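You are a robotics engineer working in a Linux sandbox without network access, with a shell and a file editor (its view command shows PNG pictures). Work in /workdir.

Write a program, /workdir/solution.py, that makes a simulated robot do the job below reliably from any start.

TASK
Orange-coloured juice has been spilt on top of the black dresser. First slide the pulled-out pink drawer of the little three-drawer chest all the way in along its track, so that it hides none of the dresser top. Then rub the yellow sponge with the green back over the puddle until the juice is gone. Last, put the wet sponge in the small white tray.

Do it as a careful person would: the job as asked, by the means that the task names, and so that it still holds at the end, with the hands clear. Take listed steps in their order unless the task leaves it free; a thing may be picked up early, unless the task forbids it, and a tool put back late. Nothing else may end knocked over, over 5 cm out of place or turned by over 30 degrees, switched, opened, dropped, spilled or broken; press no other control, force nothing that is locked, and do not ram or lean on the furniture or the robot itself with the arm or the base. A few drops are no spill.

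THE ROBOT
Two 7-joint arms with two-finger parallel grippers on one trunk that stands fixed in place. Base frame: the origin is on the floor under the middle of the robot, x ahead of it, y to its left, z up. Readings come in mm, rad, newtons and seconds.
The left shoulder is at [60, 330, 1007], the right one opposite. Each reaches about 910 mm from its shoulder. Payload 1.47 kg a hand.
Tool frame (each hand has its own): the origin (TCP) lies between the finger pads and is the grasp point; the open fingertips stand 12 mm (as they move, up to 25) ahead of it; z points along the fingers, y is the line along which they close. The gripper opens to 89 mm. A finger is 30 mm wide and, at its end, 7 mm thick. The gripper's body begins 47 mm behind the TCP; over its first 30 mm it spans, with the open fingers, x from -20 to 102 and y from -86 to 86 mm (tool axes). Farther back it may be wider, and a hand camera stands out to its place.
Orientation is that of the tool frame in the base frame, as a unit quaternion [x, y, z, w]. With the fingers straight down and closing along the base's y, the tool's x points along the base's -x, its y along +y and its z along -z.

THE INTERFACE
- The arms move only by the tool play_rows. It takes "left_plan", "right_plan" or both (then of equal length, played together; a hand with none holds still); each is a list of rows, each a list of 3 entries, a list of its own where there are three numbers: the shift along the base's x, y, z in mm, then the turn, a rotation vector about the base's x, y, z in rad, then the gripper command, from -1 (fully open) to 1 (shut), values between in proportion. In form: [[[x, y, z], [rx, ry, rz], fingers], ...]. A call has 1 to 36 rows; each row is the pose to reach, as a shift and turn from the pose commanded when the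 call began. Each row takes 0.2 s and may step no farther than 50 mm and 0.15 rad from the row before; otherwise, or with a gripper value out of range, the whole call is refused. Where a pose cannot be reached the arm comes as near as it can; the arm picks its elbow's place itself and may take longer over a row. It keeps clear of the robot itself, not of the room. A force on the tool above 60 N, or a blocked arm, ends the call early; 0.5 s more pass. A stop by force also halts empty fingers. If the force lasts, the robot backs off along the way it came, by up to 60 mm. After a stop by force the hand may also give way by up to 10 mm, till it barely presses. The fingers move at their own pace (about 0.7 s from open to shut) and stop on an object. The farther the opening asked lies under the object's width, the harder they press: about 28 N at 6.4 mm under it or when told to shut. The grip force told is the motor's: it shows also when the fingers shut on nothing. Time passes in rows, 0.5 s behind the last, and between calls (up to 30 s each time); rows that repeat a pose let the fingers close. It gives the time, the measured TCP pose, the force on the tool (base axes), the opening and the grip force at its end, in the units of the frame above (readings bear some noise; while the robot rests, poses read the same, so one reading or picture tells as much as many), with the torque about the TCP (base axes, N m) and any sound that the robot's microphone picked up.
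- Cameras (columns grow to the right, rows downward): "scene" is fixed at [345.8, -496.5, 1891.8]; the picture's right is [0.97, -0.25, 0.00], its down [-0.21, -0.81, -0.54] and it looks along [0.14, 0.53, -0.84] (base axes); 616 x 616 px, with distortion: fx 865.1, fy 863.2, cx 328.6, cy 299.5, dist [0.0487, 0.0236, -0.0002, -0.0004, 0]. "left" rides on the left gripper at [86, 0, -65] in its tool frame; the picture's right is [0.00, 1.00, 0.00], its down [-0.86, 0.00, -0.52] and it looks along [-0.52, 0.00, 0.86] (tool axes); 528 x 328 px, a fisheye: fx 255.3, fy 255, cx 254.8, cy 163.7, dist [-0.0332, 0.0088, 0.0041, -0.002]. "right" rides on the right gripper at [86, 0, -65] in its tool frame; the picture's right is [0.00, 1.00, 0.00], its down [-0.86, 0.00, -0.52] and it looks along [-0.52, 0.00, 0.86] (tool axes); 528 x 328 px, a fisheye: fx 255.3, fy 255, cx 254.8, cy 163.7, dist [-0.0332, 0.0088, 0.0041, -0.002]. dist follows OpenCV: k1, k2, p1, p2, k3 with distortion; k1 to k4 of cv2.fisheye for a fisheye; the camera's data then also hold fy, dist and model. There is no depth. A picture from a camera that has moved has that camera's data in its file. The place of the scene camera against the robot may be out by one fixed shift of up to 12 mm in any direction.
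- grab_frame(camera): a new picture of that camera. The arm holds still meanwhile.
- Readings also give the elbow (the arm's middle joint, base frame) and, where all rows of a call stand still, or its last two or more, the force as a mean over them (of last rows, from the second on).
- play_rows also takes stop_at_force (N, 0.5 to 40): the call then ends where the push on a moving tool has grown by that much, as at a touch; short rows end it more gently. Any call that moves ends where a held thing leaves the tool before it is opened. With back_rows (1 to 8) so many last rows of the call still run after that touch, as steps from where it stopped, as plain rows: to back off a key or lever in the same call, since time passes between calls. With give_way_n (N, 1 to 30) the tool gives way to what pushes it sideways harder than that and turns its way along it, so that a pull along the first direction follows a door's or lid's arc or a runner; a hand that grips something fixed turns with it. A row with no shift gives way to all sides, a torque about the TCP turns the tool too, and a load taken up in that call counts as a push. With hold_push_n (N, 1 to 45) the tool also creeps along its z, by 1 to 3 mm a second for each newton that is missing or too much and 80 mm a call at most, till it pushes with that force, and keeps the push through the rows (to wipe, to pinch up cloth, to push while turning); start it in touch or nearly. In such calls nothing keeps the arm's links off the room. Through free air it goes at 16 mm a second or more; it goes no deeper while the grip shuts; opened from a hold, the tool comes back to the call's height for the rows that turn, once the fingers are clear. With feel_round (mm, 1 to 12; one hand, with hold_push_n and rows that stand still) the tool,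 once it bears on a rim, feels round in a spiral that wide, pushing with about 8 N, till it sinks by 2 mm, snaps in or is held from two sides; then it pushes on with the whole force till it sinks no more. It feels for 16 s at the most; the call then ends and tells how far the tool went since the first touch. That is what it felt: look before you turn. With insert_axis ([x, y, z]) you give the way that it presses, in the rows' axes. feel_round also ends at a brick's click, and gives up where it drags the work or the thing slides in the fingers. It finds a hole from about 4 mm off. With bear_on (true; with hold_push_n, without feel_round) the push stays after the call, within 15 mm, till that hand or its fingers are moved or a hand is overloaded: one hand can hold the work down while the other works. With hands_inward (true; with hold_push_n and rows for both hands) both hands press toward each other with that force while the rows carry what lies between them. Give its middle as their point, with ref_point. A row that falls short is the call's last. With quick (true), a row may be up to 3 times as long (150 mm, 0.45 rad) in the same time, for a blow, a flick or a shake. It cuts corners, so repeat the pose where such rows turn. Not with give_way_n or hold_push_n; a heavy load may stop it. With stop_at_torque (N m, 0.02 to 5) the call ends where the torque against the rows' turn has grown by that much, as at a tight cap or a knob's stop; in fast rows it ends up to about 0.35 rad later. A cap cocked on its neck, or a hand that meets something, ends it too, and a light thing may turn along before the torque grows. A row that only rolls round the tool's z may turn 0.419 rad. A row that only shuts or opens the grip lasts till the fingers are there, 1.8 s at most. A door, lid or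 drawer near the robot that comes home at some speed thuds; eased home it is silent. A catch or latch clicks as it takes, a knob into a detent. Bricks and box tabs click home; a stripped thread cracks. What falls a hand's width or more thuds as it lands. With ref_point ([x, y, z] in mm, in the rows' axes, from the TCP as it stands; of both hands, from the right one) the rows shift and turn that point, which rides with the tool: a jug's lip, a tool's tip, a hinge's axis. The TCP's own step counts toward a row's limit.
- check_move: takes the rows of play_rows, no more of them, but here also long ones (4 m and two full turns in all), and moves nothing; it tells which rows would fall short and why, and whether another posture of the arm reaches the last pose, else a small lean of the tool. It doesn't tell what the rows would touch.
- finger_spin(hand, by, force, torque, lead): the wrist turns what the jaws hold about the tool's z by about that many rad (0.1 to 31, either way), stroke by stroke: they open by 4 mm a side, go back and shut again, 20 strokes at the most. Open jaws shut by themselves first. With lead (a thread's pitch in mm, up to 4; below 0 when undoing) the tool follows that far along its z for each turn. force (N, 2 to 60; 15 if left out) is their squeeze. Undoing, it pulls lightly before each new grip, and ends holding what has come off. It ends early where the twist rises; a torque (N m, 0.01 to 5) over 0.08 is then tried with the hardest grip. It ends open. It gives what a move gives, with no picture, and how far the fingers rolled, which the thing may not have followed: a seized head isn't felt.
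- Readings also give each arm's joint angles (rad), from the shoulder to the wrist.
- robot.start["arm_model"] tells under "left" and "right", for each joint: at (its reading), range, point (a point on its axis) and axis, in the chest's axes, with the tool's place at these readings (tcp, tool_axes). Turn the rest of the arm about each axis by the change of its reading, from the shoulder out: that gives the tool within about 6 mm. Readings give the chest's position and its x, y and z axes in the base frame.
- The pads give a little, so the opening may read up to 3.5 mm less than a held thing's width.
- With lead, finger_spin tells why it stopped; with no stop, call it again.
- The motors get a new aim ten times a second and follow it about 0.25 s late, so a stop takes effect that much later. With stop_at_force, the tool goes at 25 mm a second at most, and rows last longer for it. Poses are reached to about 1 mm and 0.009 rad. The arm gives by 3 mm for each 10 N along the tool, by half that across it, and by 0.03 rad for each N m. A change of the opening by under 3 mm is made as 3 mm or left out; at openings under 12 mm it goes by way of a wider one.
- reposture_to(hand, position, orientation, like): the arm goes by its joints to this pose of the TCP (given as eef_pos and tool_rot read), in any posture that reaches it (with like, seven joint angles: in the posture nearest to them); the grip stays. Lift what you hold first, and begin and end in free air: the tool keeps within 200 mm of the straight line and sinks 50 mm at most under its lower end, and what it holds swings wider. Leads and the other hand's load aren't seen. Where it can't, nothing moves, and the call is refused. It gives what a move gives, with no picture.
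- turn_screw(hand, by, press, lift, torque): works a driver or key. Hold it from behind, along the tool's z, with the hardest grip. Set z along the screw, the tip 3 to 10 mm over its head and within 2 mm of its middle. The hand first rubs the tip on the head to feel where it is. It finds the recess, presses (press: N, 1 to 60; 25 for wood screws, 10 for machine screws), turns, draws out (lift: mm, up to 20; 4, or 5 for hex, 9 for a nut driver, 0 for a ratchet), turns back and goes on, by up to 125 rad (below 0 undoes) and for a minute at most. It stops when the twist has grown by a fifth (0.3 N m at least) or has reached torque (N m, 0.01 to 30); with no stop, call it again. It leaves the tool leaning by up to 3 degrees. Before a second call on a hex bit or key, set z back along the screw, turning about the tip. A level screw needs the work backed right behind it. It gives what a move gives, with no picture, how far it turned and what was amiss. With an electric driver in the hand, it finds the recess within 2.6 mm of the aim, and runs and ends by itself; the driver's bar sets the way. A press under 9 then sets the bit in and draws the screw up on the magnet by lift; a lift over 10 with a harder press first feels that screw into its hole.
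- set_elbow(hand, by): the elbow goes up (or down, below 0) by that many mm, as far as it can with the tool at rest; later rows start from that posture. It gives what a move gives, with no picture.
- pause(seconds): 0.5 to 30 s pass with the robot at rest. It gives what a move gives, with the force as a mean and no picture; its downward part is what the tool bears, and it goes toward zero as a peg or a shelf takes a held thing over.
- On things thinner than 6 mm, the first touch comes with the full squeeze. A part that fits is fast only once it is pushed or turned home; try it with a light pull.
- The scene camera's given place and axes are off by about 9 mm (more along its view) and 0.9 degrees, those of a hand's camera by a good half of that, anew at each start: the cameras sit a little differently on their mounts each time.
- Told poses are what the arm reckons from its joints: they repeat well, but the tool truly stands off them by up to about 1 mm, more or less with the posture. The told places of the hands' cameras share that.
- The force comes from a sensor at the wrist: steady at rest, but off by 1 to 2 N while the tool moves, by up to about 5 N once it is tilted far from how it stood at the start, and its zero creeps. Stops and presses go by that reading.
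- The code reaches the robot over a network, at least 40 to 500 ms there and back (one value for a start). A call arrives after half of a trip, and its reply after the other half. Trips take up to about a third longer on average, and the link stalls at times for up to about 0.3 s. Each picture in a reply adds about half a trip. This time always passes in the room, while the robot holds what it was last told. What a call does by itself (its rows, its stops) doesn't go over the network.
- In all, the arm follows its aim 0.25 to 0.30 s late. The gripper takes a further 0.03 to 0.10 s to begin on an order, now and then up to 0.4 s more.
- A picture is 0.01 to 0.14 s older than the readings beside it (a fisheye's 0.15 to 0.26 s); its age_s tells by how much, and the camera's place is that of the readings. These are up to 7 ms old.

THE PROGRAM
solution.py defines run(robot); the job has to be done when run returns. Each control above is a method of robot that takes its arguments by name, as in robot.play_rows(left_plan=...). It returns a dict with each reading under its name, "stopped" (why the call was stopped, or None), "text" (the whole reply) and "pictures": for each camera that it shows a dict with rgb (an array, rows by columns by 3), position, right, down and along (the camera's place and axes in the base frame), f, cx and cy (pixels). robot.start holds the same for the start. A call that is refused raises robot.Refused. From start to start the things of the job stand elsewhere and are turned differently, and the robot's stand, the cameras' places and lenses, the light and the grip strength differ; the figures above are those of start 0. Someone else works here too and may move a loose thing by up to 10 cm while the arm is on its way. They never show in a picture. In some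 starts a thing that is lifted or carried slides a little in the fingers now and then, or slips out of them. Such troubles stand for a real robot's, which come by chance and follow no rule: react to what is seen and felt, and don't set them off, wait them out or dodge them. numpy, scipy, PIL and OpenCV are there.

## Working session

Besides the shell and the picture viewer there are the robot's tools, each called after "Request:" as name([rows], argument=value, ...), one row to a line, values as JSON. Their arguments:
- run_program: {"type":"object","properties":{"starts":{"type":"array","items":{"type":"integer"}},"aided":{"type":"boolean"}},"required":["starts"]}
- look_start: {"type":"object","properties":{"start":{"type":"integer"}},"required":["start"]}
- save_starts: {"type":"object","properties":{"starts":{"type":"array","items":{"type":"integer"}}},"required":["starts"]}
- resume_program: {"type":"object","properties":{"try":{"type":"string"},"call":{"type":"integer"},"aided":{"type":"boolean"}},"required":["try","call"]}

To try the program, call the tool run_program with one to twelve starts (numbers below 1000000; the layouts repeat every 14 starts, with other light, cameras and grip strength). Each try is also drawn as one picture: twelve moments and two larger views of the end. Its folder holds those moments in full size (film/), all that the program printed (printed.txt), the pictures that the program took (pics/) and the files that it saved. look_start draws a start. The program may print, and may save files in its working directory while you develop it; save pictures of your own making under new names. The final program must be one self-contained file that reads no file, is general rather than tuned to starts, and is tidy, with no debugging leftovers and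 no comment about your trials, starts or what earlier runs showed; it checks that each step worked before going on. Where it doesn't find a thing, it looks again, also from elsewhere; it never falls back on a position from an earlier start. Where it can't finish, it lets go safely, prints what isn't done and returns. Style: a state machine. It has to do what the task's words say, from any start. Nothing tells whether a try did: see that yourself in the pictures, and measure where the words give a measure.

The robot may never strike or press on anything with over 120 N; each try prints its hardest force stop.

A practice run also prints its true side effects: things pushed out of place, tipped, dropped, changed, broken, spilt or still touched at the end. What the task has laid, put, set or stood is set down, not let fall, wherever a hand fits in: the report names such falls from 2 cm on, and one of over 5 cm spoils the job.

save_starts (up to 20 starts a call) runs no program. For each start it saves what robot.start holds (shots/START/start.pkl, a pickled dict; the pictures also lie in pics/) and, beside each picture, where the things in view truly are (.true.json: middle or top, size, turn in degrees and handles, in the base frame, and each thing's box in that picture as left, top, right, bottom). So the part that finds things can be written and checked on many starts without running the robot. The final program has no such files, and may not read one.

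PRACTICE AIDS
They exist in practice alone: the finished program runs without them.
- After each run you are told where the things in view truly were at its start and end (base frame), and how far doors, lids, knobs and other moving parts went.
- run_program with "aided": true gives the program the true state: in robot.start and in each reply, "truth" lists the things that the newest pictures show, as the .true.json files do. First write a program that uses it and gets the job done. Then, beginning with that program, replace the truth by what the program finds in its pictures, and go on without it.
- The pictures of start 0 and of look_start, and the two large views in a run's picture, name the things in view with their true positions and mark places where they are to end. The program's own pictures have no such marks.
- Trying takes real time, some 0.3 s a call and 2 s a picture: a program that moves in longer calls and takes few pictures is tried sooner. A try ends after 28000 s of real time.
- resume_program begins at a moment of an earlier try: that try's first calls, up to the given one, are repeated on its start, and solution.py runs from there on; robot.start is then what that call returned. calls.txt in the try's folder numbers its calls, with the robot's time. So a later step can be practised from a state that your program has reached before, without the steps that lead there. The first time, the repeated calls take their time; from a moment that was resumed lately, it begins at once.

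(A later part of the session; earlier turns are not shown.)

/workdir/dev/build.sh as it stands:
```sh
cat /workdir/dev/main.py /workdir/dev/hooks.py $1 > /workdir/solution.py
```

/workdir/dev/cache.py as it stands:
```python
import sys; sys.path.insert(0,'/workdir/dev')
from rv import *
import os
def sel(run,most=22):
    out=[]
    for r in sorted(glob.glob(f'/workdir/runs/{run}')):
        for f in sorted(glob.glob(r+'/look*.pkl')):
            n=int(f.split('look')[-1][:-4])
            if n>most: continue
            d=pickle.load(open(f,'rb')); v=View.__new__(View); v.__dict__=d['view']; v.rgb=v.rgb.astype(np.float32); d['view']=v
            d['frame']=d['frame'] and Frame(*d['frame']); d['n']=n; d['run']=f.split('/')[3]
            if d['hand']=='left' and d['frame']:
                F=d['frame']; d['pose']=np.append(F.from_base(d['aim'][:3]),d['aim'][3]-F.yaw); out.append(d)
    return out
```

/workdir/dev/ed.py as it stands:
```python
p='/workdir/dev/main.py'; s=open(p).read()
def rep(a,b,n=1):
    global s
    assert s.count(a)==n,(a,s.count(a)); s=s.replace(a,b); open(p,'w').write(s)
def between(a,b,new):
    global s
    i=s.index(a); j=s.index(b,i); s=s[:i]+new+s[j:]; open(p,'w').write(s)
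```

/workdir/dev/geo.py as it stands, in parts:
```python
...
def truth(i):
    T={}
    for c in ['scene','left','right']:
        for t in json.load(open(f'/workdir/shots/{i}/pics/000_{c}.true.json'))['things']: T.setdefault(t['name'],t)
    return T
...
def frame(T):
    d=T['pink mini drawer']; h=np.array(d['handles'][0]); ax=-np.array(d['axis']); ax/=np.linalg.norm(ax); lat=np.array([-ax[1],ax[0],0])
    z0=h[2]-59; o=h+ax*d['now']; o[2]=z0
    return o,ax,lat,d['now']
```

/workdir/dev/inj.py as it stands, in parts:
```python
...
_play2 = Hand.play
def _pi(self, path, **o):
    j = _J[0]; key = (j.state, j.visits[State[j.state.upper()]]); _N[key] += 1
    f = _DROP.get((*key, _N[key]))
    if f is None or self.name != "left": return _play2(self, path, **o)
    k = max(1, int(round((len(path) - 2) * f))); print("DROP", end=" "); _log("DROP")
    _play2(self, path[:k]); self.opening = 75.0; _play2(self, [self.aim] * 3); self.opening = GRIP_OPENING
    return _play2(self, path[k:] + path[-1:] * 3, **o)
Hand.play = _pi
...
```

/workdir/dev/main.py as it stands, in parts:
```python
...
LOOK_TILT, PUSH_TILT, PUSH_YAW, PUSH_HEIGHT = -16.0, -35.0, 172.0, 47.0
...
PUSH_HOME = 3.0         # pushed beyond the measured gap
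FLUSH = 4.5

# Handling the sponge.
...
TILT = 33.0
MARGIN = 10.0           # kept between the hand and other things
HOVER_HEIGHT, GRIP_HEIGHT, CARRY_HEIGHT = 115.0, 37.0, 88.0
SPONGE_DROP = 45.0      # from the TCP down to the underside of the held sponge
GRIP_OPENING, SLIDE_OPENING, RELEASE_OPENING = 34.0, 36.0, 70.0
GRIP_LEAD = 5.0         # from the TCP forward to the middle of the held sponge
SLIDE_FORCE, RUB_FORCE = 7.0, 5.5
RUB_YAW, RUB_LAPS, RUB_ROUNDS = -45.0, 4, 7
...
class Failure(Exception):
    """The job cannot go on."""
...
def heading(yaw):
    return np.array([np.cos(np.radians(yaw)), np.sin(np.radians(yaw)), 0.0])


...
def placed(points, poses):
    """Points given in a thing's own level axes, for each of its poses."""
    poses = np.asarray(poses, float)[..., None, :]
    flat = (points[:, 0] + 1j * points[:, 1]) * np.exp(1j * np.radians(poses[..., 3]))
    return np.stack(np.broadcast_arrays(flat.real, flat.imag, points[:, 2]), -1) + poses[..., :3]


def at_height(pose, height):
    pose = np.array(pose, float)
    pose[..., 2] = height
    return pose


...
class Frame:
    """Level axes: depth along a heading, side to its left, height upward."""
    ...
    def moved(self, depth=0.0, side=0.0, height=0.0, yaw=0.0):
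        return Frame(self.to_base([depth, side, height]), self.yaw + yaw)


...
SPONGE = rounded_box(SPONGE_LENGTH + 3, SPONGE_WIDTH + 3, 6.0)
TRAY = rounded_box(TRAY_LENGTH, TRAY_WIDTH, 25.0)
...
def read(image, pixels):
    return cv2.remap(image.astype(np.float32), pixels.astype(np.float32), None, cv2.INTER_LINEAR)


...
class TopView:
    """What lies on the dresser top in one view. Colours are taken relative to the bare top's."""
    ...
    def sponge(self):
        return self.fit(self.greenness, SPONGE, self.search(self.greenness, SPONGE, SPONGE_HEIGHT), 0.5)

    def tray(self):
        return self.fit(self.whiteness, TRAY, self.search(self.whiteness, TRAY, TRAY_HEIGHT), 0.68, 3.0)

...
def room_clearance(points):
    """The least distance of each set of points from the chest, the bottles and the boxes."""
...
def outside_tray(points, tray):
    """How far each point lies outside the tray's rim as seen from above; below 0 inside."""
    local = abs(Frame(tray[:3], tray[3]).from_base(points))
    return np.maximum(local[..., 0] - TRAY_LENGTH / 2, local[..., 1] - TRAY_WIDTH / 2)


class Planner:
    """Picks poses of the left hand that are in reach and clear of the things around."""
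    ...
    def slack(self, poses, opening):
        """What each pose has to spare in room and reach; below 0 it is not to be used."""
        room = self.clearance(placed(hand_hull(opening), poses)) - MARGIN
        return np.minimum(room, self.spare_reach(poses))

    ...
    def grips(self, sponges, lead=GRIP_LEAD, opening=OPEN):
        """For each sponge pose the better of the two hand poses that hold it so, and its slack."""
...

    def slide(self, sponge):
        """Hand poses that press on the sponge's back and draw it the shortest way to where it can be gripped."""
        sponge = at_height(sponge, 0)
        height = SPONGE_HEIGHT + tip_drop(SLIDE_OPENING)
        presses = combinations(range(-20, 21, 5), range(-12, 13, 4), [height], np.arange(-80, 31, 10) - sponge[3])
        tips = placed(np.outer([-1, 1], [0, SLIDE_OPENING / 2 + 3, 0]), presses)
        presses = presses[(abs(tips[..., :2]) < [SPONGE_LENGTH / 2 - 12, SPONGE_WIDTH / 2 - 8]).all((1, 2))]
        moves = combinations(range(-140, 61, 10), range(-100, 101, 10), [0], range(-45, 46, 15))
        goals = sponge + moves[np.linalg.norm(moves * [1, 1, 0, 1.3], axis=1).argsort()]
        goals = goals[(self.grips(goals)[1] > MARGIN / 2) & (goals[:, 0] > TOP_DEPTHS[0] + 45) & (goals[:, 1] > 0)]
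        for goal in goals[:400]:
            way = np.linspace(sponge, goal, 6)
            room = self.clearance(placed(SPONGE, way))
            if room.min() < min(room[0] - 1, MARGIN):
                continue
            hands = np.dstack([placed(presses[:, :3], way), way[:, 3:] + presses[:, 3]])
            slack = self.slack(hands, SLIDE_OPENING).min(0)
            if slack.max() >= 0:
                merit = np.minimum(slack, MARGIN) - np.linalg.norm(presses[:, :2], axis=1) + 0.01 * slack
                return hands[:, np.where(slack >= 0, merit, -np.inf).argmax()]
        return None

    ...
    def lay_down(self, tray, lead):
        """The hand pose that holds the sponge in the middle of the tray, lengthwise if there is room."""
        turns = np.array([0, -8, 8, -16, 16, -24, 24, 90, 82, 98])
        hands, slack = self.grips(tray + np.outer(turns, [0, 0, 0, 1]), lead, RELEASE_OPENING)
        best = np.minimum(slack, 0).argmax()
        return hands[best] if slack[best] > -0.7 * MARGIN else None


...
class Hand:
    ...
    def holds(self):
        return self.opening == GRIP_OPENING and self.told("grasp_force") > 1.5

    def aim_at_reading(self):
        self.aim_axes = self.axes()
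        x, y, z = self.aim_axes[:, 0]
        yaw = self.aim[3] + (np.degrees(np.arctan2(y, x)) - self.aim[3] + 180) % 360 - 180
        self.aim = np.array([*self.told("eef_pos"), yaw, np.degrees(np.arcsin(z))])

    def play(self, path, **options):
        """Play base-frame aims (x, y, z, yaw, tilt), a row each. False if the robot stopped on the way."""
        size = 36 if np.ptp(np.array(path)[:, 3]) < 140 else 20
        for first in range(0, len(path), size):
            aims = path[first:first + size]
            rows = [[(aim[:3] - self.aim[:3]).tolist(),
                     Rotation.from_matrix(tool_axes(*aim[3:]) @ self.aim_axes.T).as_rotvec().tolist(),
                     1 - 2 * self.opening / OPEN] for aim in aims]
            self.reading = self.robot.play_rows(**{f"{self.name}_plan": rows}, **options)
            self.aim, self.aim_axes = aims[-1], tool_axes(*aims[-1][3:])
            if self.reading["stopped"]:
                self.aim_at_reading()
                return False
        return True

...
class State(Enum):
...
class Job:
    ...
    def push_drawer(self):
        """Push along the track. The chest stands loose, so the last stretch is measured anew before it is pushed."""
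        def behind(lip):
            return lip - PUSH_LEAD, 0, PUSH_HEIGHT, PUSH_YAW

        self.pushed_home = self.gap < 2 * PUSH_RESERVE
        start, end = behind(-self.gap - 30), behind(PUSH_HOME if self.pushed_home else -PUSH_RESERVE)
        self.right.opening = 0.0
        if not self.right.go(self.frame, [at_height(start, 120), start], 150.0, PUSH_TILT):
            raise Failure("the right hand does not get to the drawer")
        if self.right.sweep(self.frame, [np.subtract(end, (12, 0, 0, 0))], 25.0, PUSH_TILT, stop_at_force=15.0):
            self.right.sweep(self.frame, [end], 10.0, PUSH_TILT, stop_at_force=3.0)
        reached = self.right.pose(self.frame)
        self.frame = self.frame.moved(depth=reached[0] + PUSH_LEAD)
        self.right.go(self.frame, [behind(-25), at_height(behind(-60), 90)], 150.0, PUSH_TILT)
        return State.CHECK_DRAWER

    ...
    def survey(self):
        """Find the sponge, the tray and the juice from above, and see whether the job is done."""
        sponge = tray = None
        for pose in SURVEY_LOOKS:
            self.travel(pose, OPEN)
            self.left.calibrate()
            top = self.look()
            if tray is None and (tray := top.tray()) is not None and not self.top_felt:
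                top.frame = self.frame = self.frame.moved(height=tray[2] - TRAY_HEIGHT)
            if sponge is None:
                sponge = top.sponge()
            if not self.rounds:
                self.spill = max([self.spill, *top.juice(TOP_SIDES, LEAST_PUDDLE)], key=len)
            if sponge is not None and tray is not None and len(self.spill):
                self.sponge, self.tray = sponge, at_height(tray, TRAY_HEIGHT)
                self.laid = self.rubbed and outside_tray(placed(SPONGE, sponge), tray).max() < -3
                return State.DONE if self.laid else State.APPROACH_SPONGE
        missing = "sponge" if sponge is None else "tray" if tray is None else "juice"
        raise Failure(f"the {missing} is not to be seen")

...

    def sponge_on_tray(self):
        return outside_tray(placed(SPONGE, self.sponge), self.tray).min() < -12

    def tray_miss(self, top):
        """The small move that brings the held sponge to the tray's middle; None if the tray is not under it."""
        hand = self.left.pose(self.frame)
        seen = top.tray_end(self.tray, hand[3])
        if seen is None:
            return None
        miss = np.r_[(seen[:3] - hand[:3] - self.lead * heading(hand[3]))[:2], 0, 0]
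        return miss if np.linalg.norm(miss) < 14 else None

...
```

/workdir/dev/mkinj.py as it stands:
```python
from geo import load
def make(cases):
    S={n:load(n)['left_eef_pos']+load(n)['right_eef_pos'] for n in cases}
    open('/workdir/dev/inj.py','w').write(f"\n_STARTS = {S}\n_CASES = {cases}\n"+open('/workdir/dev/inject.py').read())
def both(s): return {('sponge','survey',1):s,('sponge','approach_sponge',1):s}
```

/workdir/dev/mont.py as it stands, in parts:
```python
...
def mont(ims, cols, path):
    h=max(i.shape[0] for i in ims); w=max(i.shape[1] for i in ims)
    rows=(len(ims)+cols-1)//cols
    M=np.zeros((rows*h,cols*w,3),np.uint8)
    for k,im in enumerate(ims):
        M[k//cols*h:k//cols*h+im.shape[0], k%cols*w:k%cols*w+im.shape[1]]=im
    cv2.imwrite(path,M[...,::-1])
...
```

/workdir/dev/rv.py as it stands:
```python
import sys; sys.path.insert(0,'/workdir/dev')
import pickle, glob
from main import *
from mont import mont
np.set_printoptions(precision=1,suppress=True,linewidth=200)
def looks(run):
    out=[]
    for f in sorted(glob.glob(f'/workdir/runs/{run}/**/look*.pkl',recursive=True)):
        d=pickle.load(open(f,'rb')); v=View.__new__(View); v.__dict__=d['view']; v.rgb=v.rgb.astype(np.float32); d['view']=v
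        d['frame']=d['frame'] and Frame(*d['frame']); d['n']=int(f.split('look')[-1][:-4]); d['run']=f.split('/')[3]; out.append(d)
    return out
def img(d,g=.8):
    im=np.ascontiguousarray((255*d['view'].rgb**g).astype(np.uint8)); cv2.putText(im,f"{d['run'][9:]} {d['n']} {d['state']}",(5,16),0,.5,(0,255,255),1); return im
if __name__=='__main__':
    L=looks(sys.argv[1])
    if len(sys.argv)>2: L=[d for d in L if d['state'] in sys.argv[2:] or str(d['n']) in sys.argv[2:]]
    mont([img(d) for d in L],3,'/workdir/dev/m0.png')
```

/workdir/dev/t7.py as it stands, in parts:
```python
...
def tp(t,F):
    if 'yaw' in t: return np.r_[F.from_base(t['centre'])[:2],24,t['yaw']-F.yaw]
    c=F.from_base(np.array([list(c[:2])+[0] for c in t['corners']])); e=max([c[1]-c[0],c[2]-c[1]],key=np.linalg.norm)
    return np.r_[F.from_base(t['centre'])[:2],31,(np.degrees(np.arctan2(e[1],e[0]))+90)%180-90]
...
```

```bash
cd /workdir && python3 - <<'E'
import sys; sys.path.insert(0,'dev')
from cache import *
S={20:[12,13,14,15,17],19:[14],18:[14,16,17]}
a=[]
for s,ns in S.items(): a+=[d for d in sel(f'015_start{s}') if d['n'] in ns]
mont([img(d,.6) for d in a],3,'dev/m0.png')
E
```

```text
(no output)
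```

View /workdir/dev/m0.png

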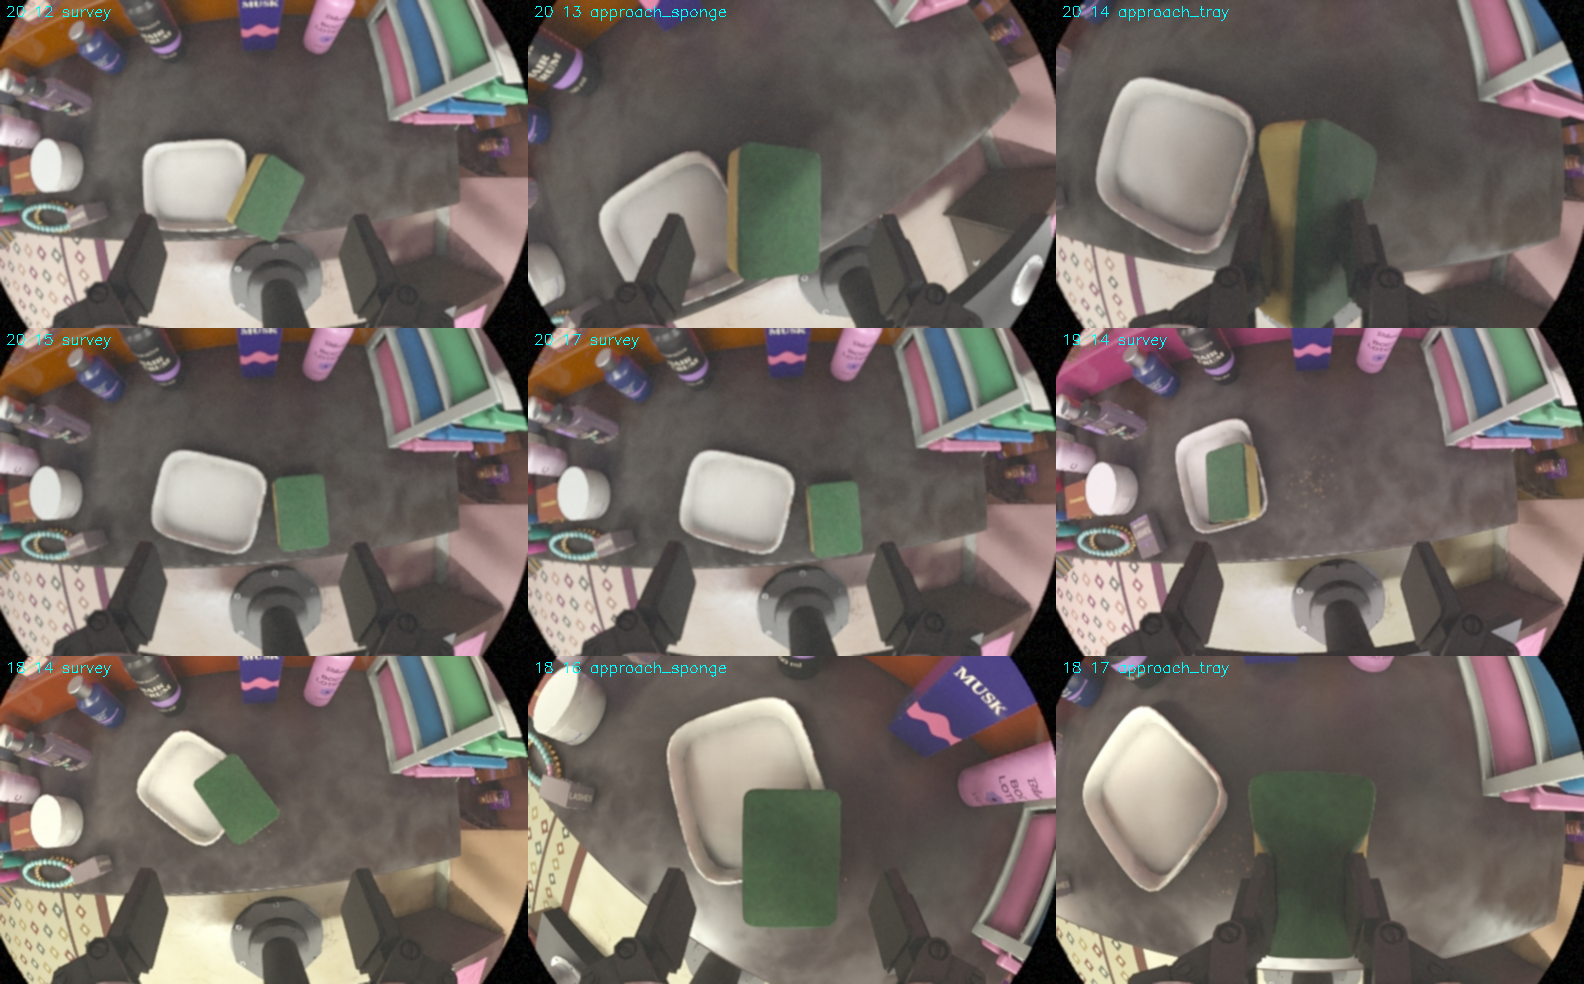

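```bash
cd /workdir/dev && cp main.py main_015.py && python3 - <<'E'
from ed import *
rep('''a row each. False if the robot stopped on the way."""
        size = 36 if np.ptp(np.array(path)[:, 3]) < 140 else 20
''','''a row each. False after a stop or the loss of the sponge."""
        size = 36 if np.ptp(np.array(path)[:, 3]) < 140 else 20
        held = self.holds()
''')
rep('''            if self.reading["stopped"]:''','''            if self.reading["stopped"] or (held and not self.holds()):''')
rep("stop_at_force=15.0):","stop_at_force=PUSH_FORCE):")
rep("10.0, PUSH_TILT, stop_at_force=3.0)","10.0, PUSH_TILT, stop_at_force=HOME_FORCE)")
rep("FLUSH = 4.5\n","PUSH_FORCE, HOME_FORCE = 35.0, 4.0\nFLUSH = 4.5\n")
rep('''                self.laid = self.rubbed and outside_tray(placed(SPONGE, sponge), tray).max() < -3
''','''                self.laid = self.rubbed and self.sponge_in_tray()
''')
rep('''    def tray_miss(self, top):''','''    def sponge_in_tray(self):
        """Whether the sponge lies within the rim, so near the middle that it rests flat on the floor."""
        return (outside_tray(placed(SPONGE, self.sponge), self.tray).max() < -3
                and np.linalg.norm(self.sponge[:2] - self.tray[:2]) < CENTRED)

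    def tray_miss(self, top):''')
rep("np.linalg.norm(miss) < 14 else","np.linalg.norm(miss) < CENTRED else")
rep("SLIDE_FORCE, RUB_FORCE","CENTRED = 14.0          # from the sponge's middle to the tray's, at most\nSLIDE_FORCE, RUB_FORCE")
rep('''    def sponge_on_tray(self):
''','''    def sponge_on_tray(self):
        """Whether a good part of the sponge lies over the tray."""
''')
E
python3 - <<'E'
from cache import *
for d in sel('01[345]*',40):
    if d['state']=='survey':
        t=TopView(d['view'],d['frame']); s,r=t.sponge(),t.tray()
        if s is not None and r is not None and np.linalg.norm((s-r)[:2])<60: print(d['run'][9:],'%.1f %.1f'%(np.linalg.norm((s-r)[:2]),outside_tray(placed(SPONGE,s),r).max()),end=' | ')
E
awk 'length>120' main.py; sed -n '/^class State/,$p' main.py
```

```text
100 2.7 -23.4 | 100 10.2 -14.8 | 100 5.0 -21.2 | 100 5.1 -20.7 | 101 6.3 -19.4 | 102 1.5 -24.1 | 103 0.8 -25.0 | 104 1.9 -23.6 | 106 1.2 -24.8 | 107 1.2 -25.0 | 108 2.1 -23.7 | 110 5.5 -22.7 | 112 7.8 -10.4 | 16 3.5 -23.6 | 18 2.2 -22.3 | 19 16.4 -7.7 | 20 0.8 -24.4 | 21 1.9 -18.5 | 22 2.0 -24.6 | 23 0.8 -24.7 | 24 2.9 -23.2 | 25 2.7 -24.6 | 27 4.9 -19.7 | class State(Enum):
    FIND_CHEST = auto()
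    MEASURE_DRAWER = auto()
    PUSH_DRAWER = auto()
    CHECK_DRAWER = auto()
    SURVEY = auto()
    APPROACH_SPONGE = auto()
    SLIDE_SPONGE = auto()
    GRIP_SPONGE = auto()
    CHECK_JUICE = auto()
    RUB = auto()
    APPROACH_TRAY = auto()
    LAY_IN_TRAY = auto()
    LET_GO = auto()
    DONE = auto()


class Job:
    """The state machine. Each state is the method of its name and returns the next state."""

    MOST_VISITS = 20
    MOST_DOUBTS = 3     # after so many repeats, touch decides where a picture shows nothing clear

    def __init__(self, robot):
        self.robot = robot
        self.left, self.right = Hand(robot, "left"), Hand(robot, "right")
        self.visits = Counter()
        self.frame = None
        self.gap = None                 # how far the pink drawer stands out
        self.pushed_home = False
        self.sponge = self.tray = None  # poses as last seen
        self.plan = None                # the hand poses that grip the sponge or draw it clear
        self.lead = GRIP_LEAD
        self.top_felt = False
        self.spill = np.empty((0, 3))   # every point at which juice was seen
        self.watch = None               # the pose from which the spill is checked, and the grid checked
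        self.film = None
        self.rounds = 0
        self.shut = self.rubbed = self.clean = self.laid = False

    def run(self):
        state = State.FIND_CHEST
        try:
            while state is not State.DONE:
                self.visits[state] += 1
                if self.visits[state] > self.MOST_VISITS:
                    raise Failure(f"{state.name} keeps failing")
                state = getattr(self, state.name.lower())()
        except (Failure, self.robot.Refused) as trouble:
            print(f"Giving up: {trouble}.")
        self.withdraw()
        steps = {"the pink drawer is not shut": self.shut, "the juice is not all gone": self.clean,
                 "the sponge is not in the tray": self.laid}
        undone = [words for words, done in steps.items() if not done]
        print("Not done: " + "; ".join(undone) + "." if undone else "The job is done.")

    # The drawer.

    def find_chest(self):
        """Place the chest roughly, where the sight lines of two cameras to its blue drawer cross."""
        self.left.go(BASE, [LEFT_REST])
        self.left.calibrate()
        views = [View(picture) for picture in self.robot.start["pictures"].values()]
        if self.frame is not None:
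            views = [View(self.robot.grab_frame(camera="scene")["pictures"]["scene"])]
        sightings = []
        for lookout in [None, *RIGHT_LOOKOUTS]:
            if lookout:
                self.right.go(BASE, [lookout], tilt=LOOK_TILT)
                views = [self.right.look()]
            sightings += [view.ray(masks[1]) for view in views if (masks := drawer_masks(view))]
            blue = crossing(sightings)
            if blue is not None:
                self.frame = Frame(blue - BLUE_MIDDLE, 0.0)
                return State.MEASURE_DRAWER
        raise Failure("the chest is not to be seen")

    def measure_drawer(self):
        """Fix the dresser's frame and the drawer's travel from two close views."""
        views = []
        for pose in DRAWER_LOOKS:
            self.right.go(self.frame, [pose], tilt=LOOK_TILT)
            views.append(self.right.look())
        masks = [drawer_masks(view) for view in views]
        lip = drawer_frame(views, masks, self.frame) if all(masks) else None
        self.gap = None if lip is None else drawer_gap(views[0], masks[0], lip.moved(depth=100))
        if self.gap is None:
            return State.FIND_CHEST
        self.frame = lip.moved(depth=self.gap)
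        return State.PUSH_DRAWER

    def push_drawer(self):
        """Push along the track. The chest stands loose, so the last stretch is measured anew before it is pushed."""
        def behind(lip):
            return lip - PUSH_LEAD, 0, PUSH_HEIGHT, PUSH_YAW

        self.pushed_home = self.gap < 2 * PUSH_RESERVE
        start, end = behind(-self.gap - 30), behind(PUSH_HOME if self.pushed_home else -PUSH_RESERVE)
        self.right.opening = 0.0
        if not self.right.go(self.frame, [at_height(start, 120), start], 150.0, PUSH_TILT):
            raise Failure("the right hand does not get to the drawer")
        if self.right.sweep(self.frame, [np.subtract(end, (12, 0, 0, 0))], 25.0, PUSH_TILT, stop_at_force=PUSH_FORCE):
            self.right.sweep(self.frame, [end], 10.0, PUSH_TILT, stop_at_force=HOME_FORCE)
        reached = self.right.pose(self.frame)
        self.frame = self.frame.moved(depth=reached[0] + PUSH_LEAD)
        self.right.go(self.frame, [behind(-25), at_height(behind(-60), 90)], 150.0, PUSH_TILT)
        return State.CHECK_DRAWER

    def check_drawer(self):
        """The drawer is shut when its face is flush with the blue drawer's."""
        self.right.opening = OPEN
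        for pose in (GAP_LOOK, *DRAWER_LOOKS[::-1]):
            self.right.go(self.frame, [pose], tilt=LOOK_TILT)
            view = self.right.look()
            masks = drawer_masks(view)
            gap = drawer_gap(view, masks, self.frame) if masks else None
            if gap is not None:
                break
        else:
            raise Failure("the drawer is not to be seen after the push")
        if self.pushed_home and gap < FLUSH:
            self.shut = True
            self.right.go(BASE, [RIGHT_REST], tilt=0.0)
            return State.SURVEY
        if gap > self.gap - 1:
            raise Failure("the drawer does not slide in")
        self.gap, self.frame = gap, self.frame.moved(depth=gap)
        return State.PUSH_DRAWER

    # Taking up the sponge.

    def survey(self):
        """Find the sponge, the tray and the juice from above, and see whether the job is done."""
        sponge = tray = None
        for pose in SURVEY_LOOKS:
            self.travel(pose, OPEN)
            self.left.calibrate()
            top = self.look()
            if tray is None and (tray := top.tray()) is not None and not self.top_felt:
                top.frame = self.frame = self.frame.moved(height=tray[2] - TRAY_HEIGHT)
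            if sponge is None:
                sponge = top.sponge()
            if not self.rounds:
                self.spill = max([self.spill, *top.juice(TOP_SIDES, LEAST_PUDDLE)], key=len)
            if sponge is not None and tray is not None and len(self.spill):
                self.sponge, self.tray = sponge, at_height(tray, TRAY_HEIGHT)
                self.laid = self.rubbed and self.sponge_in_tray()
                return State.DONE if self.laid else State.APPROACH_SPONGE
        missing = "sponge" if sponge is None else "tray" if tray is None else "juice"
        raise Failure(f"the {missing} is not to be seen")

    def approach_sponge(self):
        """Hover where the sponge can be gripped, or else drawn clear, and see that it still lies there."""
        planner = Planner(self.frame, None if self.sponge_on_tray() else self.tray)
        self.plan, (slack,) = planner.grips(self.sponge)
        slide = None if slack > -0.2 * MARGIN else planner.slide(self.sponge)
        if slide is not None:
            self.plan = slide
            arrived = self.travel(at_height(slide[0], HOVER_HEIGHT + 30), SLIDE_OPENING)
        elif slack > -0.7 * MARGIN:
            arrived = self.travel(at_height(self.plan[0], HOVER_HEIGHT), OPEN)
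        else:
            raise Failure("there is no room to take the sponge")
        seen = self.look().sponge()
        if seen is None or not arrived:
            return State.SURVEY
        shift, self.sponge = level_shift(self.sponge, seen), seen
        if np.linalg.norm(shift) > 6:
            return State.APPROACH_SPONGE
        self.plan += shift
        return State.GRIP_SPONGE if slide is None else State.SLIDE_SPONGE

    def slide_sponge(self):
        """Draw the sponge clear with the fingertips on its back."""
        start = self.plan[0]
        if self.left.go(self.frame, [at_height(start, start[2] + 12)], 150.0):
            height = self.left.press(self.frame, start[2] - 7, SLIDE_FORCE)
            if height is not None:
                self.left.sweep(self.frame, at_height(self.plan, height), 50.0)
        self.lift(HOVER_HEIGHT)
        return State.SURVEY

    def grip_sponge(self):
        """Feel down to the top on both sides of the sponge, then pinch it a little higher and lift it."""
        floor = tip_drop(OPEN)
        above = floor + SPONGE_HEIGHT + 15 + (TRAY_HEIGHT if self.sponge_on_tray() else 0)
        self.left.go(self.frame, at_height(self.plan, above), 120.0)
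        touch = self.left.touch_down(self.frame, floor - 12)
        rise = 0.0 if touch is None else touch - floor
        if not self.sponge_on_tray():
            if rise > 12:
                self.lift(HOVER_HEIGHT)
                return State.SURVEY
            self.frame, self.top_felt, rise = self.frame.moved(height=rise), touch is not None, 0.0
        self.lift(GRIP_HEIGHT + rise)
        self.left.set_opening(GRIP_OPENING)
        self.lift(CARRY_HEIGHT)
        if not self.left.holds():
            return State.LET_GO
        return State.APPROACH_TRAY if self.rubbed else State.CHECK_JUICE

    # Wiping.

    def check_juice(self):
        """The top is clean when no liquid stands on it and a round of rubbing no longer fades its tint."""
        if self.watch is None:
            low, high = self.spill.min(0), self.spill.max(0)
            beside = (*np.add((low + high)[:2] / 2, (52, 155)), CARRY_HEIGHT, RUB_YAW)
            self.watch = beside, level_grid((low[0] - 12, high[0] + 10), (low[1] - 30, high[1] + 25), 0, 1.0)
        beside, grid = self.watch
        top = self.carry(beside)
        if top is None:
            return State.LET_GO
        drops = top.juice((grid[..., 1].min() - 50, grid[..., 1].max()), LEAST_DROP)
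        self.spill = np.concatenate([self.spill, *drops])
        before, self.film = self.film, top.film(grid)
        self.clean = not drops and before is not None and (before - self.film).max() < FILM_CHANGE
        self.rubbed = self.clean or self.rounds >= RUB_ROUNDS
        return State.APPROACH_TRAY if self.rubbed else State.RUB

    def rub(self):
        """One round of laps with the sponge pressed on the top; the first lap is slow, to soak the liquid up."""
        lap = rub_lap(self.spill, self.lead)
        film, self.film = self.film, None
        if not (self.travel(at_height(lap[0], CARRY_HEIGHT)) and self.lift(GRIP_HEIGHT + 20)):
            return State.LET_GO
        height = self.left.press(self.frame, GRIP_HEIGHT, RUB_FORCE)
        if height is None:
            return State.LET_GO
        lap = list(at_height(lap, height))
        if not (self.left.sweep(self.frame, lap, 50.0) and self.left.sweep(self.frame, lap * (RUB_LAPS - 1), 80.0)):
            return State.LET_GO
        self.film, self.rounds = film, self.rounds + 1
        self.lift(CARRY_HEIGHT)
        return State.CHECK_JUICE

    # Putting the sponge away.

    def approach_tray(self):
        """Find the tray from beside it, carry the sponge over it and see that it still stands there."""
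        for offset in ((-65, -140), (-130, -60), (0, -180)):
            beside = np.clip(self.tray[:2] + offset, (TOP_DEPTHS[0] + 40, 190), (40, 400))
            top = self.carry((*beside, CARRY_HEIGHT, 0))
            if top is None:
                return State.LET_GO
            if (tray := top.tray()) is not None:
                break
        else:
            return State.LET_GO
        self.tray = at_height(tray, TRAY_HEIGHT)
        hand = Planner(self.frame).lay_down(self.tray, self.lead)
        if hand is None:
            raise Failure("there is no room over the tray")
        top = self.carry(at_height(hand, CARRY_HEIGHT))
        if top is None:
            return State.LET_GO
        miss = self.tray_miss(top)
        if miss is not None:
            self.left.go(self.frame, [self.left.pose(self.frame) + miss])
        elif self.visits[State.APPROACH_TRAY] <= self.MOST_DOUBTS:
            return State.APPROACH_TRAY
        return State.LAY_IN_TRAY

    def lay_in_tray(self):
        """Lower the sponge till something bears it, and let go if that is the tray's floor."""
        touch = self.left.touch_down(self.frame, GRIP_HEIGHT - 4)
        if not self.left.holds():
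            return State.LET_GO
        below_rim = touch is None or touch < SPONGE_DROP + 0.6 * TRAY_HEIGHT
        by_touch = below_rim and self.visits[State.LAY_IN_TRAY] > self.MOST_DOUBTS
        if self.tray_miss(self.look()) is None and not by_touch:
            self.lift(CARRY_HEIGHT)
            return State.APPROACH_TRAY
        self.release()
        return State.SURVEY

    def let_go(self):
        """The sponge has shifted or slipped out: open the hand low over a free spot, to take it anew."""
        self.lift(CARRY_HEIGHT)
        self.travel(Planner(self.frame, self.tray).free_spot(self.left.pose(self.frame)))
        self.left.touch_down(self.frame, GRIP_HEIGHT - 4)
        self.release()
        return State.SURVEY

    # Shared steps of the left hand.

    def look(self):
        return TopView(self.left.look(), self.frame)

    def sponge_on_tray(self):
        """Whether a good part of the sponge lies over the tray."""
        return outside_tray(placed(SPONGE, self.sponge), self.tray).min() < -12

    def sponge_in_tray(self):
        """Whether the sponge lies within the rim, so near the middle that it rests flat on the floor."""
        return (outside_tray(placed(SPONGE, self.sponge), self.tray).max() < -3
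                and np.linalg.norm(self.sponge[:2] - self.tray[:2]) < CENTRED)

    def tray_miss(self, top):
        """The small move that brings the held sponge to the tray's middle; None if the tray is not under it."""
        hand = self.left.pose(self.frame)
        seen = top.tray_end(self.tray, hand[3])
        if seen is None:
            return None
        miss = np.r_[(seen[:3] - hand[:3] - self.lead * heading(hand[3]))[:2], 0, 0]
        return miss if np.linalg.norm(miss) < CENTRED else None

    def lift(self, height):
        """Go straight up or down to this height."""
        return self.left.go(self.frame, [at_height(self.left.pose(self.frame), height)], 120.0)

    def travel(self, pose, opening=GRIP_OPENING):
        """Go to a pose on a clear route, with the fingers at the narrower of their two openings."""
        self.left.opening = min(self.left.opening, opening)
        route = Planner(self.frame).route(self.left.pose(self.frame), pose, self.left.opening)
        arrived = self.left.go(self.frame, route, 120.0 if self.left.holds() else 200.0)
        self.left.set_opening(opening)
        return arrived

    def carry(self, pose):
        """Carry the sponge to a pose and look from there. None if it no longer sits well in the fingers."""
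        if not (self.left.holds() and self.travel(pose) and self.left.holds()):
            return None
        top = self.look()
        lead = top.sponge_lead(self.left.pose(self.frame))
        if lead is None and self.visits[State.LET_GO] >= self.MOST_DOUBTS:
            lead = GRIP_LEAD
        if lead is None or abs(lead - GRIP_LEAD) > 15:
            return None
        self.lead = lead
        return top

    def release(self):
        self.left.set_opening(RELEASE_OPENING)
        self.lift(HOVER_HEIGHT)

    def withdraw(self):
        """Leave both hands empty and clear of everything."""
        if self.left.holds():
            self.let_go()
        if self.shut:
            self.lift(max(self.left.pose(self.frame)[2], HOVER_HEIGHT))
            self.travel(SURVEY_LOOKS[0], OPEN)
            self.left.go(BASE, [LEFT_REST])
        else:
            here = self.right.pose(BASE)
            self.right.go(BASE, [(RIGHT_REST[0], here[1], *RIGHT_REST[2:]), RIGHT_REST], tilt=LOOK_TILT)


def run(robot):
    Job(robot).run()
```

```bash
cd /workdir && cat > dev/t10.py <<'E'
import sys; sys.path.insert(0,'dev')
from t7 import *
rng=np.random.default_rng(1); C=Counter(); bad=[]; badt=[]
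for i in range(70):
    T=truth(i); o,ax,lat,now=frame(T); F=Frame(o,np.degrees(np.arctan2(ax[1],ax[0])))
    F=F.moved(depth=rng.choice([2,12])); sp,tr=tp(T['sponge'],F),tp(T['drip tray'],F)
    for k in range(8):
        m=np.r_[heading(rng.uniform(0,360))*rng.uniform(30,100),rng.uniform(-25,25)]
        s=sp+m; P=Planner(F,tr); pts=placed(SPONGE,at_height(s,0))
        if room_clearance(pts)>3 and outside_tray(pts,tr).min()>3 and s[0]>-115:
            (h,),(k_,)=P.grips(s); r='grip' if k_>-2 else 'slide' if P.slide(s) is not None else 'tight' if k_>-7 else 'FAIL'; C[r]+=1
            if r=='FAIL': bad.append((i%14,s,tr))
        t=tr+m; pts=placed(TRAY,at_height(t,0))
        if room_clearance(pts)>-10 and t[0]>-90:
            h=Planner(F).lay_down(t,6); C['lay' if h is not None else 'LAYFAIL']+=1
            if h is None: badt.append((i%14,t))
print(C)
for b in bad[:25]+badt[:20]: print(*b)
E
python3 dev/t10.py
```

```text
Counter({'lay': 357, 'grip': 285, 'slide': 67, 'FAIL': 3})
6 [ 54. 128.  31.   6.] [-64. 376.  24.  89.]
2 [ 91. 468.  31. -82.] [ -62.  415.   24. -106.]
1 [ 93. 286.  31. -83.] [   8.  417.   24. -185.]
```

```bash
cd /workdir/dev && python3 - <<'E'
from ed import *
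rep("MARGIN = 10.0           # kept between the hand and other things\n","MARGIN = 10.0           # kept between the hand and other things\nTIGHT = -7.0            # the slack put up with where there is no other way\n")
rep("def slide(self, sponge):","def slide(self, sponge, needed=0.0):")
rep("            if slack.max() >= 0:","            if slack.max() >= needed:")
rep('''np.where(slack >= 0, merit, -np.inf).argmax()]
        return None''','''np.where(slack >= needed, merit, -np.inf).argmax()]
        return self.slide(sponge, TIGHT) if needed > TIGHT else None''')
rep("slack[best] > -0.7 * MARGIN","slack[best] > TIGHT")
rep("elif slack > -0.7 * MARGIN:","elif slack > TIGHT:")
rep("slack > -0.2 * MARGIN","slack > TIGHT / 3")
rep('''        else:
            raise Failure("the drawer is not to be seen after the push")
''','''        else:
            return State.FIND_CHEST
''')
rep('''        if gap > self.gap - 1:
            raise Failure("the drawer does not slide in")
''','''        if gap > self.gap - 1:
            if self.visits[State.PUSH_DRAWER] > self.MOST_DOUBTS:
                raise Failure("the drawer does not slide in")
            return State.FIND_CHEST
''')
rep("    MOST_DOUBTS = 3     # after so many repeats, touch decides where a picture shows nothing clear\n","    MOST_DOUBTS = 3     # how often a step is repeated because a picture leaves doubt about it\n")
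E
cd ..; python3 dev/t10.py; sed -n '/^find_chest/,/^measure_drawer/p' runs/015_start24/log.txt | cut -c1-150; sed -n '/^measure_drawer/,/^push_drawer/p' runs/015_start23/log.txt | cut -c1-200
```

```text
Counter({'lay': 357, 'grip': 285, 'slide': 70})
find_chest 0.0 None
  l t=6.6 aim [ 390.  200. 1130.] yaw -10 off [-0.4 -0.4 -0.6] re 0.004 F [-0.1  0.   0. ] w 88.7 0.1 q [ 0.2 -0.9  0.2  2.5  0.   1.   0.2]  
    look 1
      climb ([-13.2   2.2  11.1],0.71)
      camera_error ([-13.2   2.2  11.1],0.71)
      crossing None
  r t=19.5 aim [ 310. -230. 1150.] yaw 170 off [-0.4  0.1  0.1] re 0.004 F [0.1 0.  0. ] w 88.7 0.0 q [ 0.8 -0.9 -0.1  2.2 -0.3  1.6 -2.3]  
    look 2
      crossing [ 625.3 -125.2  993. ]
measure_drawer 19.5 F[ 619.3 -125.2  881. ]0.0
measure_drawer 6.4 F[ 622.6 -149.1  871. ]0.0
  r t=18.7 aim [-265.   -0.  235.] yaw 170 off [-0.3 -0.1 -0.5] re 0.007 F [-0.2  0.5  0.4] w 88.7 0.1 q [ 0.7 -0.6 -0.   2.2 -0.2  1.3 -2.2]  
    look 2
  r t=20.7 aim [-130.   -0.  215.] yaw 170 off [ 0.3 -0.3 -0.6] re 0.003 F [0.1 0.6 0.5] w 88.7 0.1 q [ 0.7 -0.2 -0.2  2.  -0.2  1.1 -2.4]  
    look 3
      drawer_frame F[ 522.8 -154.6  866.6]1.6
      drawer_gap 98.02
push_drawer 20.7 F[ 620.8 -151.8  866.6]1.6
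```

```bash
cd /workdir/dev && python3 - <<'E'
from mkinj import *
s=open('inject.py').read()
s=s.replace("    return _play2(self, path[k:] + path[-1:] * 3, **o)","    _play2(self, path[k:k + 1] * 4 or path[-1:] * 4); self.aim_at_reading(); return False")
open('inject.py','w').write(s)
make({17:({('rub',1,1):1.0},{}),
19:({('approach_tray',1,2):.72},{}),
30:({('rub',1,4):.38},{}),
})
E
sh build.sh inj.py; cd /tmp && python3 -c "
import sys; sys.path.insert(0,'/workdir'); import solution"
```

```text
(no output)
```

Request:
run_program(starts=[17,19,30])

```text
start 17: the program ran to its end; ended at 238 s after 93 calls; force stops 0; side effects: none; picture: runs/016_start17/film.png
truly, at the start (base frame, mm): pink mini drawer middle [609.0, -290.0, 893.0], slid to 116.0 (shut 0.0, open 120.0); sponge middle [706.0, -44.0, 882.0]; drip tray middle [607.0, 120.0, 878.0], turned -100.0 degrees; hair clip jaw middle [559.0, -286.0, 886.0], turned to -0.0 degrees (shut 0.0, open 24.0); hair clip middle [571.0, -287.0, 886.0], turned -86.0 degrees; hair clip jaw middle [675.0, -294.0, 1032.0], turned to -0.0 degrees (shut 0.0, open 24.0); hair clip jaw middle [712.0, -293.0, 1158.0], turned to -0.0 degrees (shut 0.0, open 24.0); hair clip middle [724.0, -293.0, 1158.0], turned -82.0 degrees; hair clip jaw middle [675.0, -293.0, 959.0], turned to -0.0 degrees (shut 0.0, open 24.0); hairpin tin lid middle [741.0, -295.0, 1145.0], turned to -0.0 degrees (shut 0.0, open 110.0); hairpin tin middle [741.0, -295.0, 1116.0], turned -98.0 degrees; lashes box middle [592.0, 264.0, 896.0], turned -76.0 degrees; green mini drawer middle [725.0, -298.0, 1039.0], slid to 0.0 (shut 0.0, open 120.0); receipt pad middle [741.0, -299.0, 1092.0], turned -87.0 degrees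; bangle middle [645.0, -293.0, 886.0], turned -95.0 degrees
truly, at the end (base frame, mm): pink mini drawer middle [737.0, -299.0, 893.0], slid to 0.0 (shut 0.0, open 120.0); sponge middle [605.0, 122.0, 886.0]; drip tray middle [607.0, 120.0, 878.0], turned -100.0 degrees; lashes box middle [592.0, 264.0, 896.0], turned -76.0 degrees; gold choker middle [591.0, 368.0, 871.0], turned -94.0 degrees; bead bracelet middle [593.0, 386.0, 881.0], turned -94.0 degrees; cold cream jar lid middle [676.0, 323.0, 919.0], turned -89.0 degrees; cold cream jar middle [676.0, 323.0, 894.0], turned -89.0 degrees; hair clip jaw middle [686.0, -295.0, 1032.0], turned to -0.0 degrees (shut 0.0, open 24.0); lip gloss cap middle [622.0, 482.0, 946.0], turned -94.0 degrees; eyeshadow palette lid middle [672.0, 410.0, 911.0], turned to -0.0 degrees (shut 0.0, open 110.0); lip gloss cap middle [594.0, 512.0, 946.0], turned -94.0 degrees; hair clip jaw middle [723.0, -295.0, 1158.0], turned to -0.0 degrees (shut 0.0, open 24.0); hair clip jaw middle [687.0, -294.0, 959.0], turned to -0.0 degrees (shut 0.0, open 24.0); eyeshadow palette middle [673.0, 410.0, 903.0], turned -90.0 degrees; eyeshadow palette lid middle [672.0, 412.0, 895.0], turned to -0.0 degrees (shut 0.0, open 110.0)
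truly, parts that move: pink mini drawer slides from 0 (shut) to 120 (open) mm: 116 at the start, -0 to 116 on the way, 0 at the end; hair clip jaw turns from 0 (shut) to 24 (open) degrees: -0 at the start, -0 to -0 on the way, -0 at the end; hair clip jaw turns from 0 (shut) to 24 (open) degrees: -0 at the start, -0 to -0 on the way, -0 at the end; hair clip jaw turns from 0 (shut) to 24 (open) degrees: -0 at the start, -0 to -0 on the way, -0 at the end; hair clip jaw turns from 0 (shut) to 24 (open) degrees: -0 at the start, -0 to -0 on the way, -0 at the end; hairpin tin lid turns from 0 (shut) to 110 (open) degrees: -0 at the start, -0 to -0 on the way, -0 at the end; green mini drawer slides from 0 (shut) to 120 (open) mm: 0 at the start, 0 to 0 on the way, 0 at the end; eyeshadow palette lid turns from 0 (shut) to 110 (open) degrees: -0 at the start, -0 to -0 on the way, -0 at the end
17 fich@0 medr@7 pudr@12 chdr@26 pudr@28 chdr@40 su@45 apsp@48 grsp@51 chju@65 DROP ru@67 lego@74 su@84 apsp@89 grsp@92 chju@106 ru@108 chju@139(0.515) ru@141 chju@172(0.057) ru@174 chju@205(0.027) aptr@207 laintr@217 su@226 The job is done.

start 19: the program ran to its end; ended at 211 s after 99 calls; force stops 0; side effects: none; picture: runs/016_start19/film.png
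truly, at the start (base frame, mm): pink mini drawer middle [570.0, -179.0, 897.0], slid to 114.3 (shut 0.0, open 120.0); sponge middle [643.0, -15.0, 886.0]; drip tray middle [570.0, 235.0, 882.0], turned 14.0 degrees; hair oil bottle cap middle [612.0, -801.0, 1109.0], turned -157.0 degrees; hair oil bottle middle [612.0, -801.0, 1032.0], turned -157.0 degrees; greeting cards box middle [601.0, -892.0, 1035.0], turned 175.0 degrees; lashes box middle [485.0, 369.0, 882.0], turned -69.0 degrees; hair serum bottle cap middle [737.0, 234.0, 1041.0], turned -90.0 degrees; ubtan jar lid middle [696.0, -767.0, 997.0], turned -147.0 degrees; body lotion bottle cap middle [743.0, 8.0, 1018.0], turned -85.0 degrees; ubtan jar middle [696.0, -767.0, 977.0], turned -147.0 degrees; hair clip jaw middle [670.0, -171.0, 1162.0], turned to -0.0 degrees (shut 0.0, open 24.0); hair clip middle [682.0, -169.0, 1162.0], turned -76.0 degrees; musk box middle [748.0, 100.0, 966.0], turned -88.0 degrees; hair clip jaw middle [519.0, -182.0, 890.0], turned to -0.0 degrees (shut 0.0, open 24.0); hair clip middle [531.0, -180.0, 890.0], turned -80.0 degrees
truly, at the end (base frame, mm): pink mini drawer middle [688.0, -174.0, 897.0], slid to -0.0 (shut 0.0, open 120.0); sponge middle [564.0, 247.0, 890.0]; drip tray middle [571.0, 251.0, 882.0], turned 14.0 degrees; lashes box middle [485.0, 369.0, 882.0], turned -69.0 degrees; cold cream jar lid middle [562.0, 437.0, 923.0], turned -82.0 degrees; hair serum bottle cap middle [737.0, 234.0, 1041.0], turned -90.0 degrees; cold cream jar middle [562.0, 437.0, 898.0], turned -82.0 degrees; perfume bottle cap middle [668.0, 413.0, 985.0], turned -85.0 degrees; gold choker middle [472.0, 472.0, 875.0], turned -87.0 degrees; bead bracelet middle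 [471.0, 490.0, 885.0], turned -87.0 degrees; hair serum bottle middle [737.0, 234.0, 956.0], turned -90.0 degrees; night milk bottle cap middle [736.0, 342.0, 979.0], turned -86.0 degrees; musk box middle [748.0, 100.0, 966.0], turned -88.0 degrees; perfume bottle middle [668.0, 413.0, 928.0], turned -85.0 degrees; hair clip jaw middle [638.0, -176.0, 1036.0], turned to -0.0 degrees (shut 0.0, open 24.0); body lotion bottle cap middle [743.0, 8.0, 1018.0], turned -85.0 degrees
truly, parts that move: pink mini drawer slides from 0 (shut) to 120 (open) mm: 114.3 at the start, -0 to 114.3 on the way, -0 at the end; hair clip jaw turns from 0 (shut) to 24 (open) degrees: -0 at the start, -0 to -0 on the way, -0 at the end; hair clip jaw turns from 0 (shut) to 24 (open) degrees: -0 at the start, -0 to -0 on the way, -0 at the end; hair clip jaw turns from 0 (shut) to 24 (open) degrees: -0 at the start, -0 to -0 on the way, -0 at the end; hair clip jaw turns from 0 (shut) to 24 (open) degrees: -0 at the start, -0 to -0 on the way, -0 at the end; green mini drawer slides from 0 (shut) to 120 (open) mm: 0 at the start, 0 to 0 on the way, 0 at the end; hairpin tin lid turns from 0 (shut) to 110 (open) degrees: -0 at the start, -0 to -0 on the way, -0 at the end; blue mini drawer slides from 0 (shut) to 120 (open) mm: 0 at the start, 0 to 0 on the way, 0 at the end
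19 fich@0 medr@6 pudr@21 chdr@33 pudr@35 chdr@45 su@50 apsp@52 slsp@55 su@65 apsp@69 grsp@73 chju@84 ru@87 chju@115(0.524) ru@117 chju@146(0.039) DROP aptr@148 lego@155 su@168 apsp@171 apsp@174 grsp@176 aptr@188 laintr@195 su@203 The job is done.

start 30: the program ran to its end; ended at 210 s after 100 calls; force stops 0; side effects: none; picture: runs/016_start30/film.png
truly, at the start (base frame, mm): pink mini drawer middle [570.0, -232.0, 900.0], slid to 112.4 (shut 0.0, open 120.0); sponge middle [692.0, 147.0, 889.0]; drip tray middle [547.0, 184.0, 885.0], turned -108.0 degrees; hair clip jaw middle [520.0, -230.0, 893.0], turned to -0.0 degrees (shut 0.0, open 24.0); hair clip middle [532.0, -230.0, 893.0], turned -84.0 degrees; hair clip jaw middle [670.0, -231.0, 1165.0], turned to -0.0 degrees (shut 0.0, open 24.0); hair clip middle [682.0, -230.0, 1165.0], turned -80.0 degrees; lashes box middle [526.0, 321.0, 903.0], turned -74.0 degrees; hairpin tin lid middle [699.0, -231.0, 1152.0], turned to -0.0 degrees (shut 0.0, open 110.0); hairpin tin middle [699.0, -231.0, 1123.0], turned -96.0 degrees; green mini drawer middle [683.0, -235.0, 1046.0], slid to 0.0 (shut 0.0, open 120.0); receipt pad middle [699.0, -235.0, 1099.0], turned -85.0 degrees; bangle middle [606.0, -233.0, 893.0], turned -92.0 degrees; blue mini drawer middle [683.0, -235.0, 973.0], slid to 0.0 (shut 0.0, open 120.0); bangle middle [719.0, -236.0, 1041.0], turned -88.0 degrees; mini drawer chest middle [700.0, -235.0, 985.0], turned -92.0 degrees
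truly, at the end (base frame, mm): pink mini drawer middle [695.0, -235.0, 900.0], slid to -0.0 (shut 0.0, open 120.0); sponge middle [545.0, 184.0, 893.0]; drip tray middle [548.0, 184.0, 885.0], turned -108.0 degrees; lashes box middle [526.0, 321.0, 903.0], turned -74.0 degrees; cold cream jar lid middle [608.0, 384.0, 926.0], turned -87.0 degrees; gold choker middle [521.0, 425.0, 878.0], turned -92.0 degrees; cold cream jar middle [608.0, 384.0, 901.0], turned -87.0 degrees; bead bracelet middle [522.0, 443.0, 888.0], turned -92.0 degrees; hair clip jaw middle [645.0, -233.0, 1039.0], turned to -0.0 degrees (shut 0.0, open 24.0); perfume bottle cap middle [712.0, 352.0, 988.0], turned -89.0 degrees; hair serum bottle cap middle [767.0, 168.0, 1044.0], turned -94.0 degrees; eyeshadow palette lid middle [600.0, 471.0, 918.0], turned to -0.0 degrees (shut 0.0, open 110.0); hair clip jaw middle [682.0, -231.0, 1165.0], turned to -0.0 degrees (shut 0.0, open 24.0); eyeshadow palette middle [601.0, 471.0, 910.0], turned -88.0 degrees; perfume bottle middle [712.0, 352.0, 931.0], turned -89.0 degrees; eyeshadow palette lid middle [600.0, 473.0, 902.0], turned to -0.0 degrees (shut 0.0, open 110.0)
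truly, parts that move: pink mini drawer slides from 0 (shut) to 120 (open) mm: 112.4 at the start, -0 to 112.4 on the way, -0 at the end; hair clip jaw turns from 0 (shut) to 24 (open) degrees: -0 at the start, -0 to -0 on the way, -0 at the end; hair clip jaw turns from 0 (shut) to 24 (open) degrees: -0 at the start, -0 to -0 on the way, -0 at the end; hairpin tin lid turns from 0 (shut) to 110 (open) degrees: -0 at the start, -0 to -0 on the way, -0 at the end; green mini drawer slides from 0 (shut) to 120 (open) mm: 0 at the start, 0 to 0 on the way, 0 at the end; blue mini drawer slides from 0 (shut) to 120 (open) mm: 0 at the start, 0 to 0 on the way, 0 at the end; hair clip jaw turns from 0 (shut) to 24 (open) degrees: -0 at the start, -0 to -0 on the way, -0 at the end; hair clip jaw turns from 0 (shut) to 24 (open) degrees: -0 at the start, -0 to -0 on the way, -0 at the end
30 fich@0 medr@6 pudr@11 chdr@23 pudr@25 chdr@35 su@40 apsp@42 slsp@44 su@56 apsp@60 grsp@63 chju@75 DROP ru@77 lego@90 su@103 apsp@107 grsp@110 chju@122 ru@124 chju@153(0.441) ru@155 chju@183(0.023) aptr@185 laintr@193 su@200 The job is done.
```

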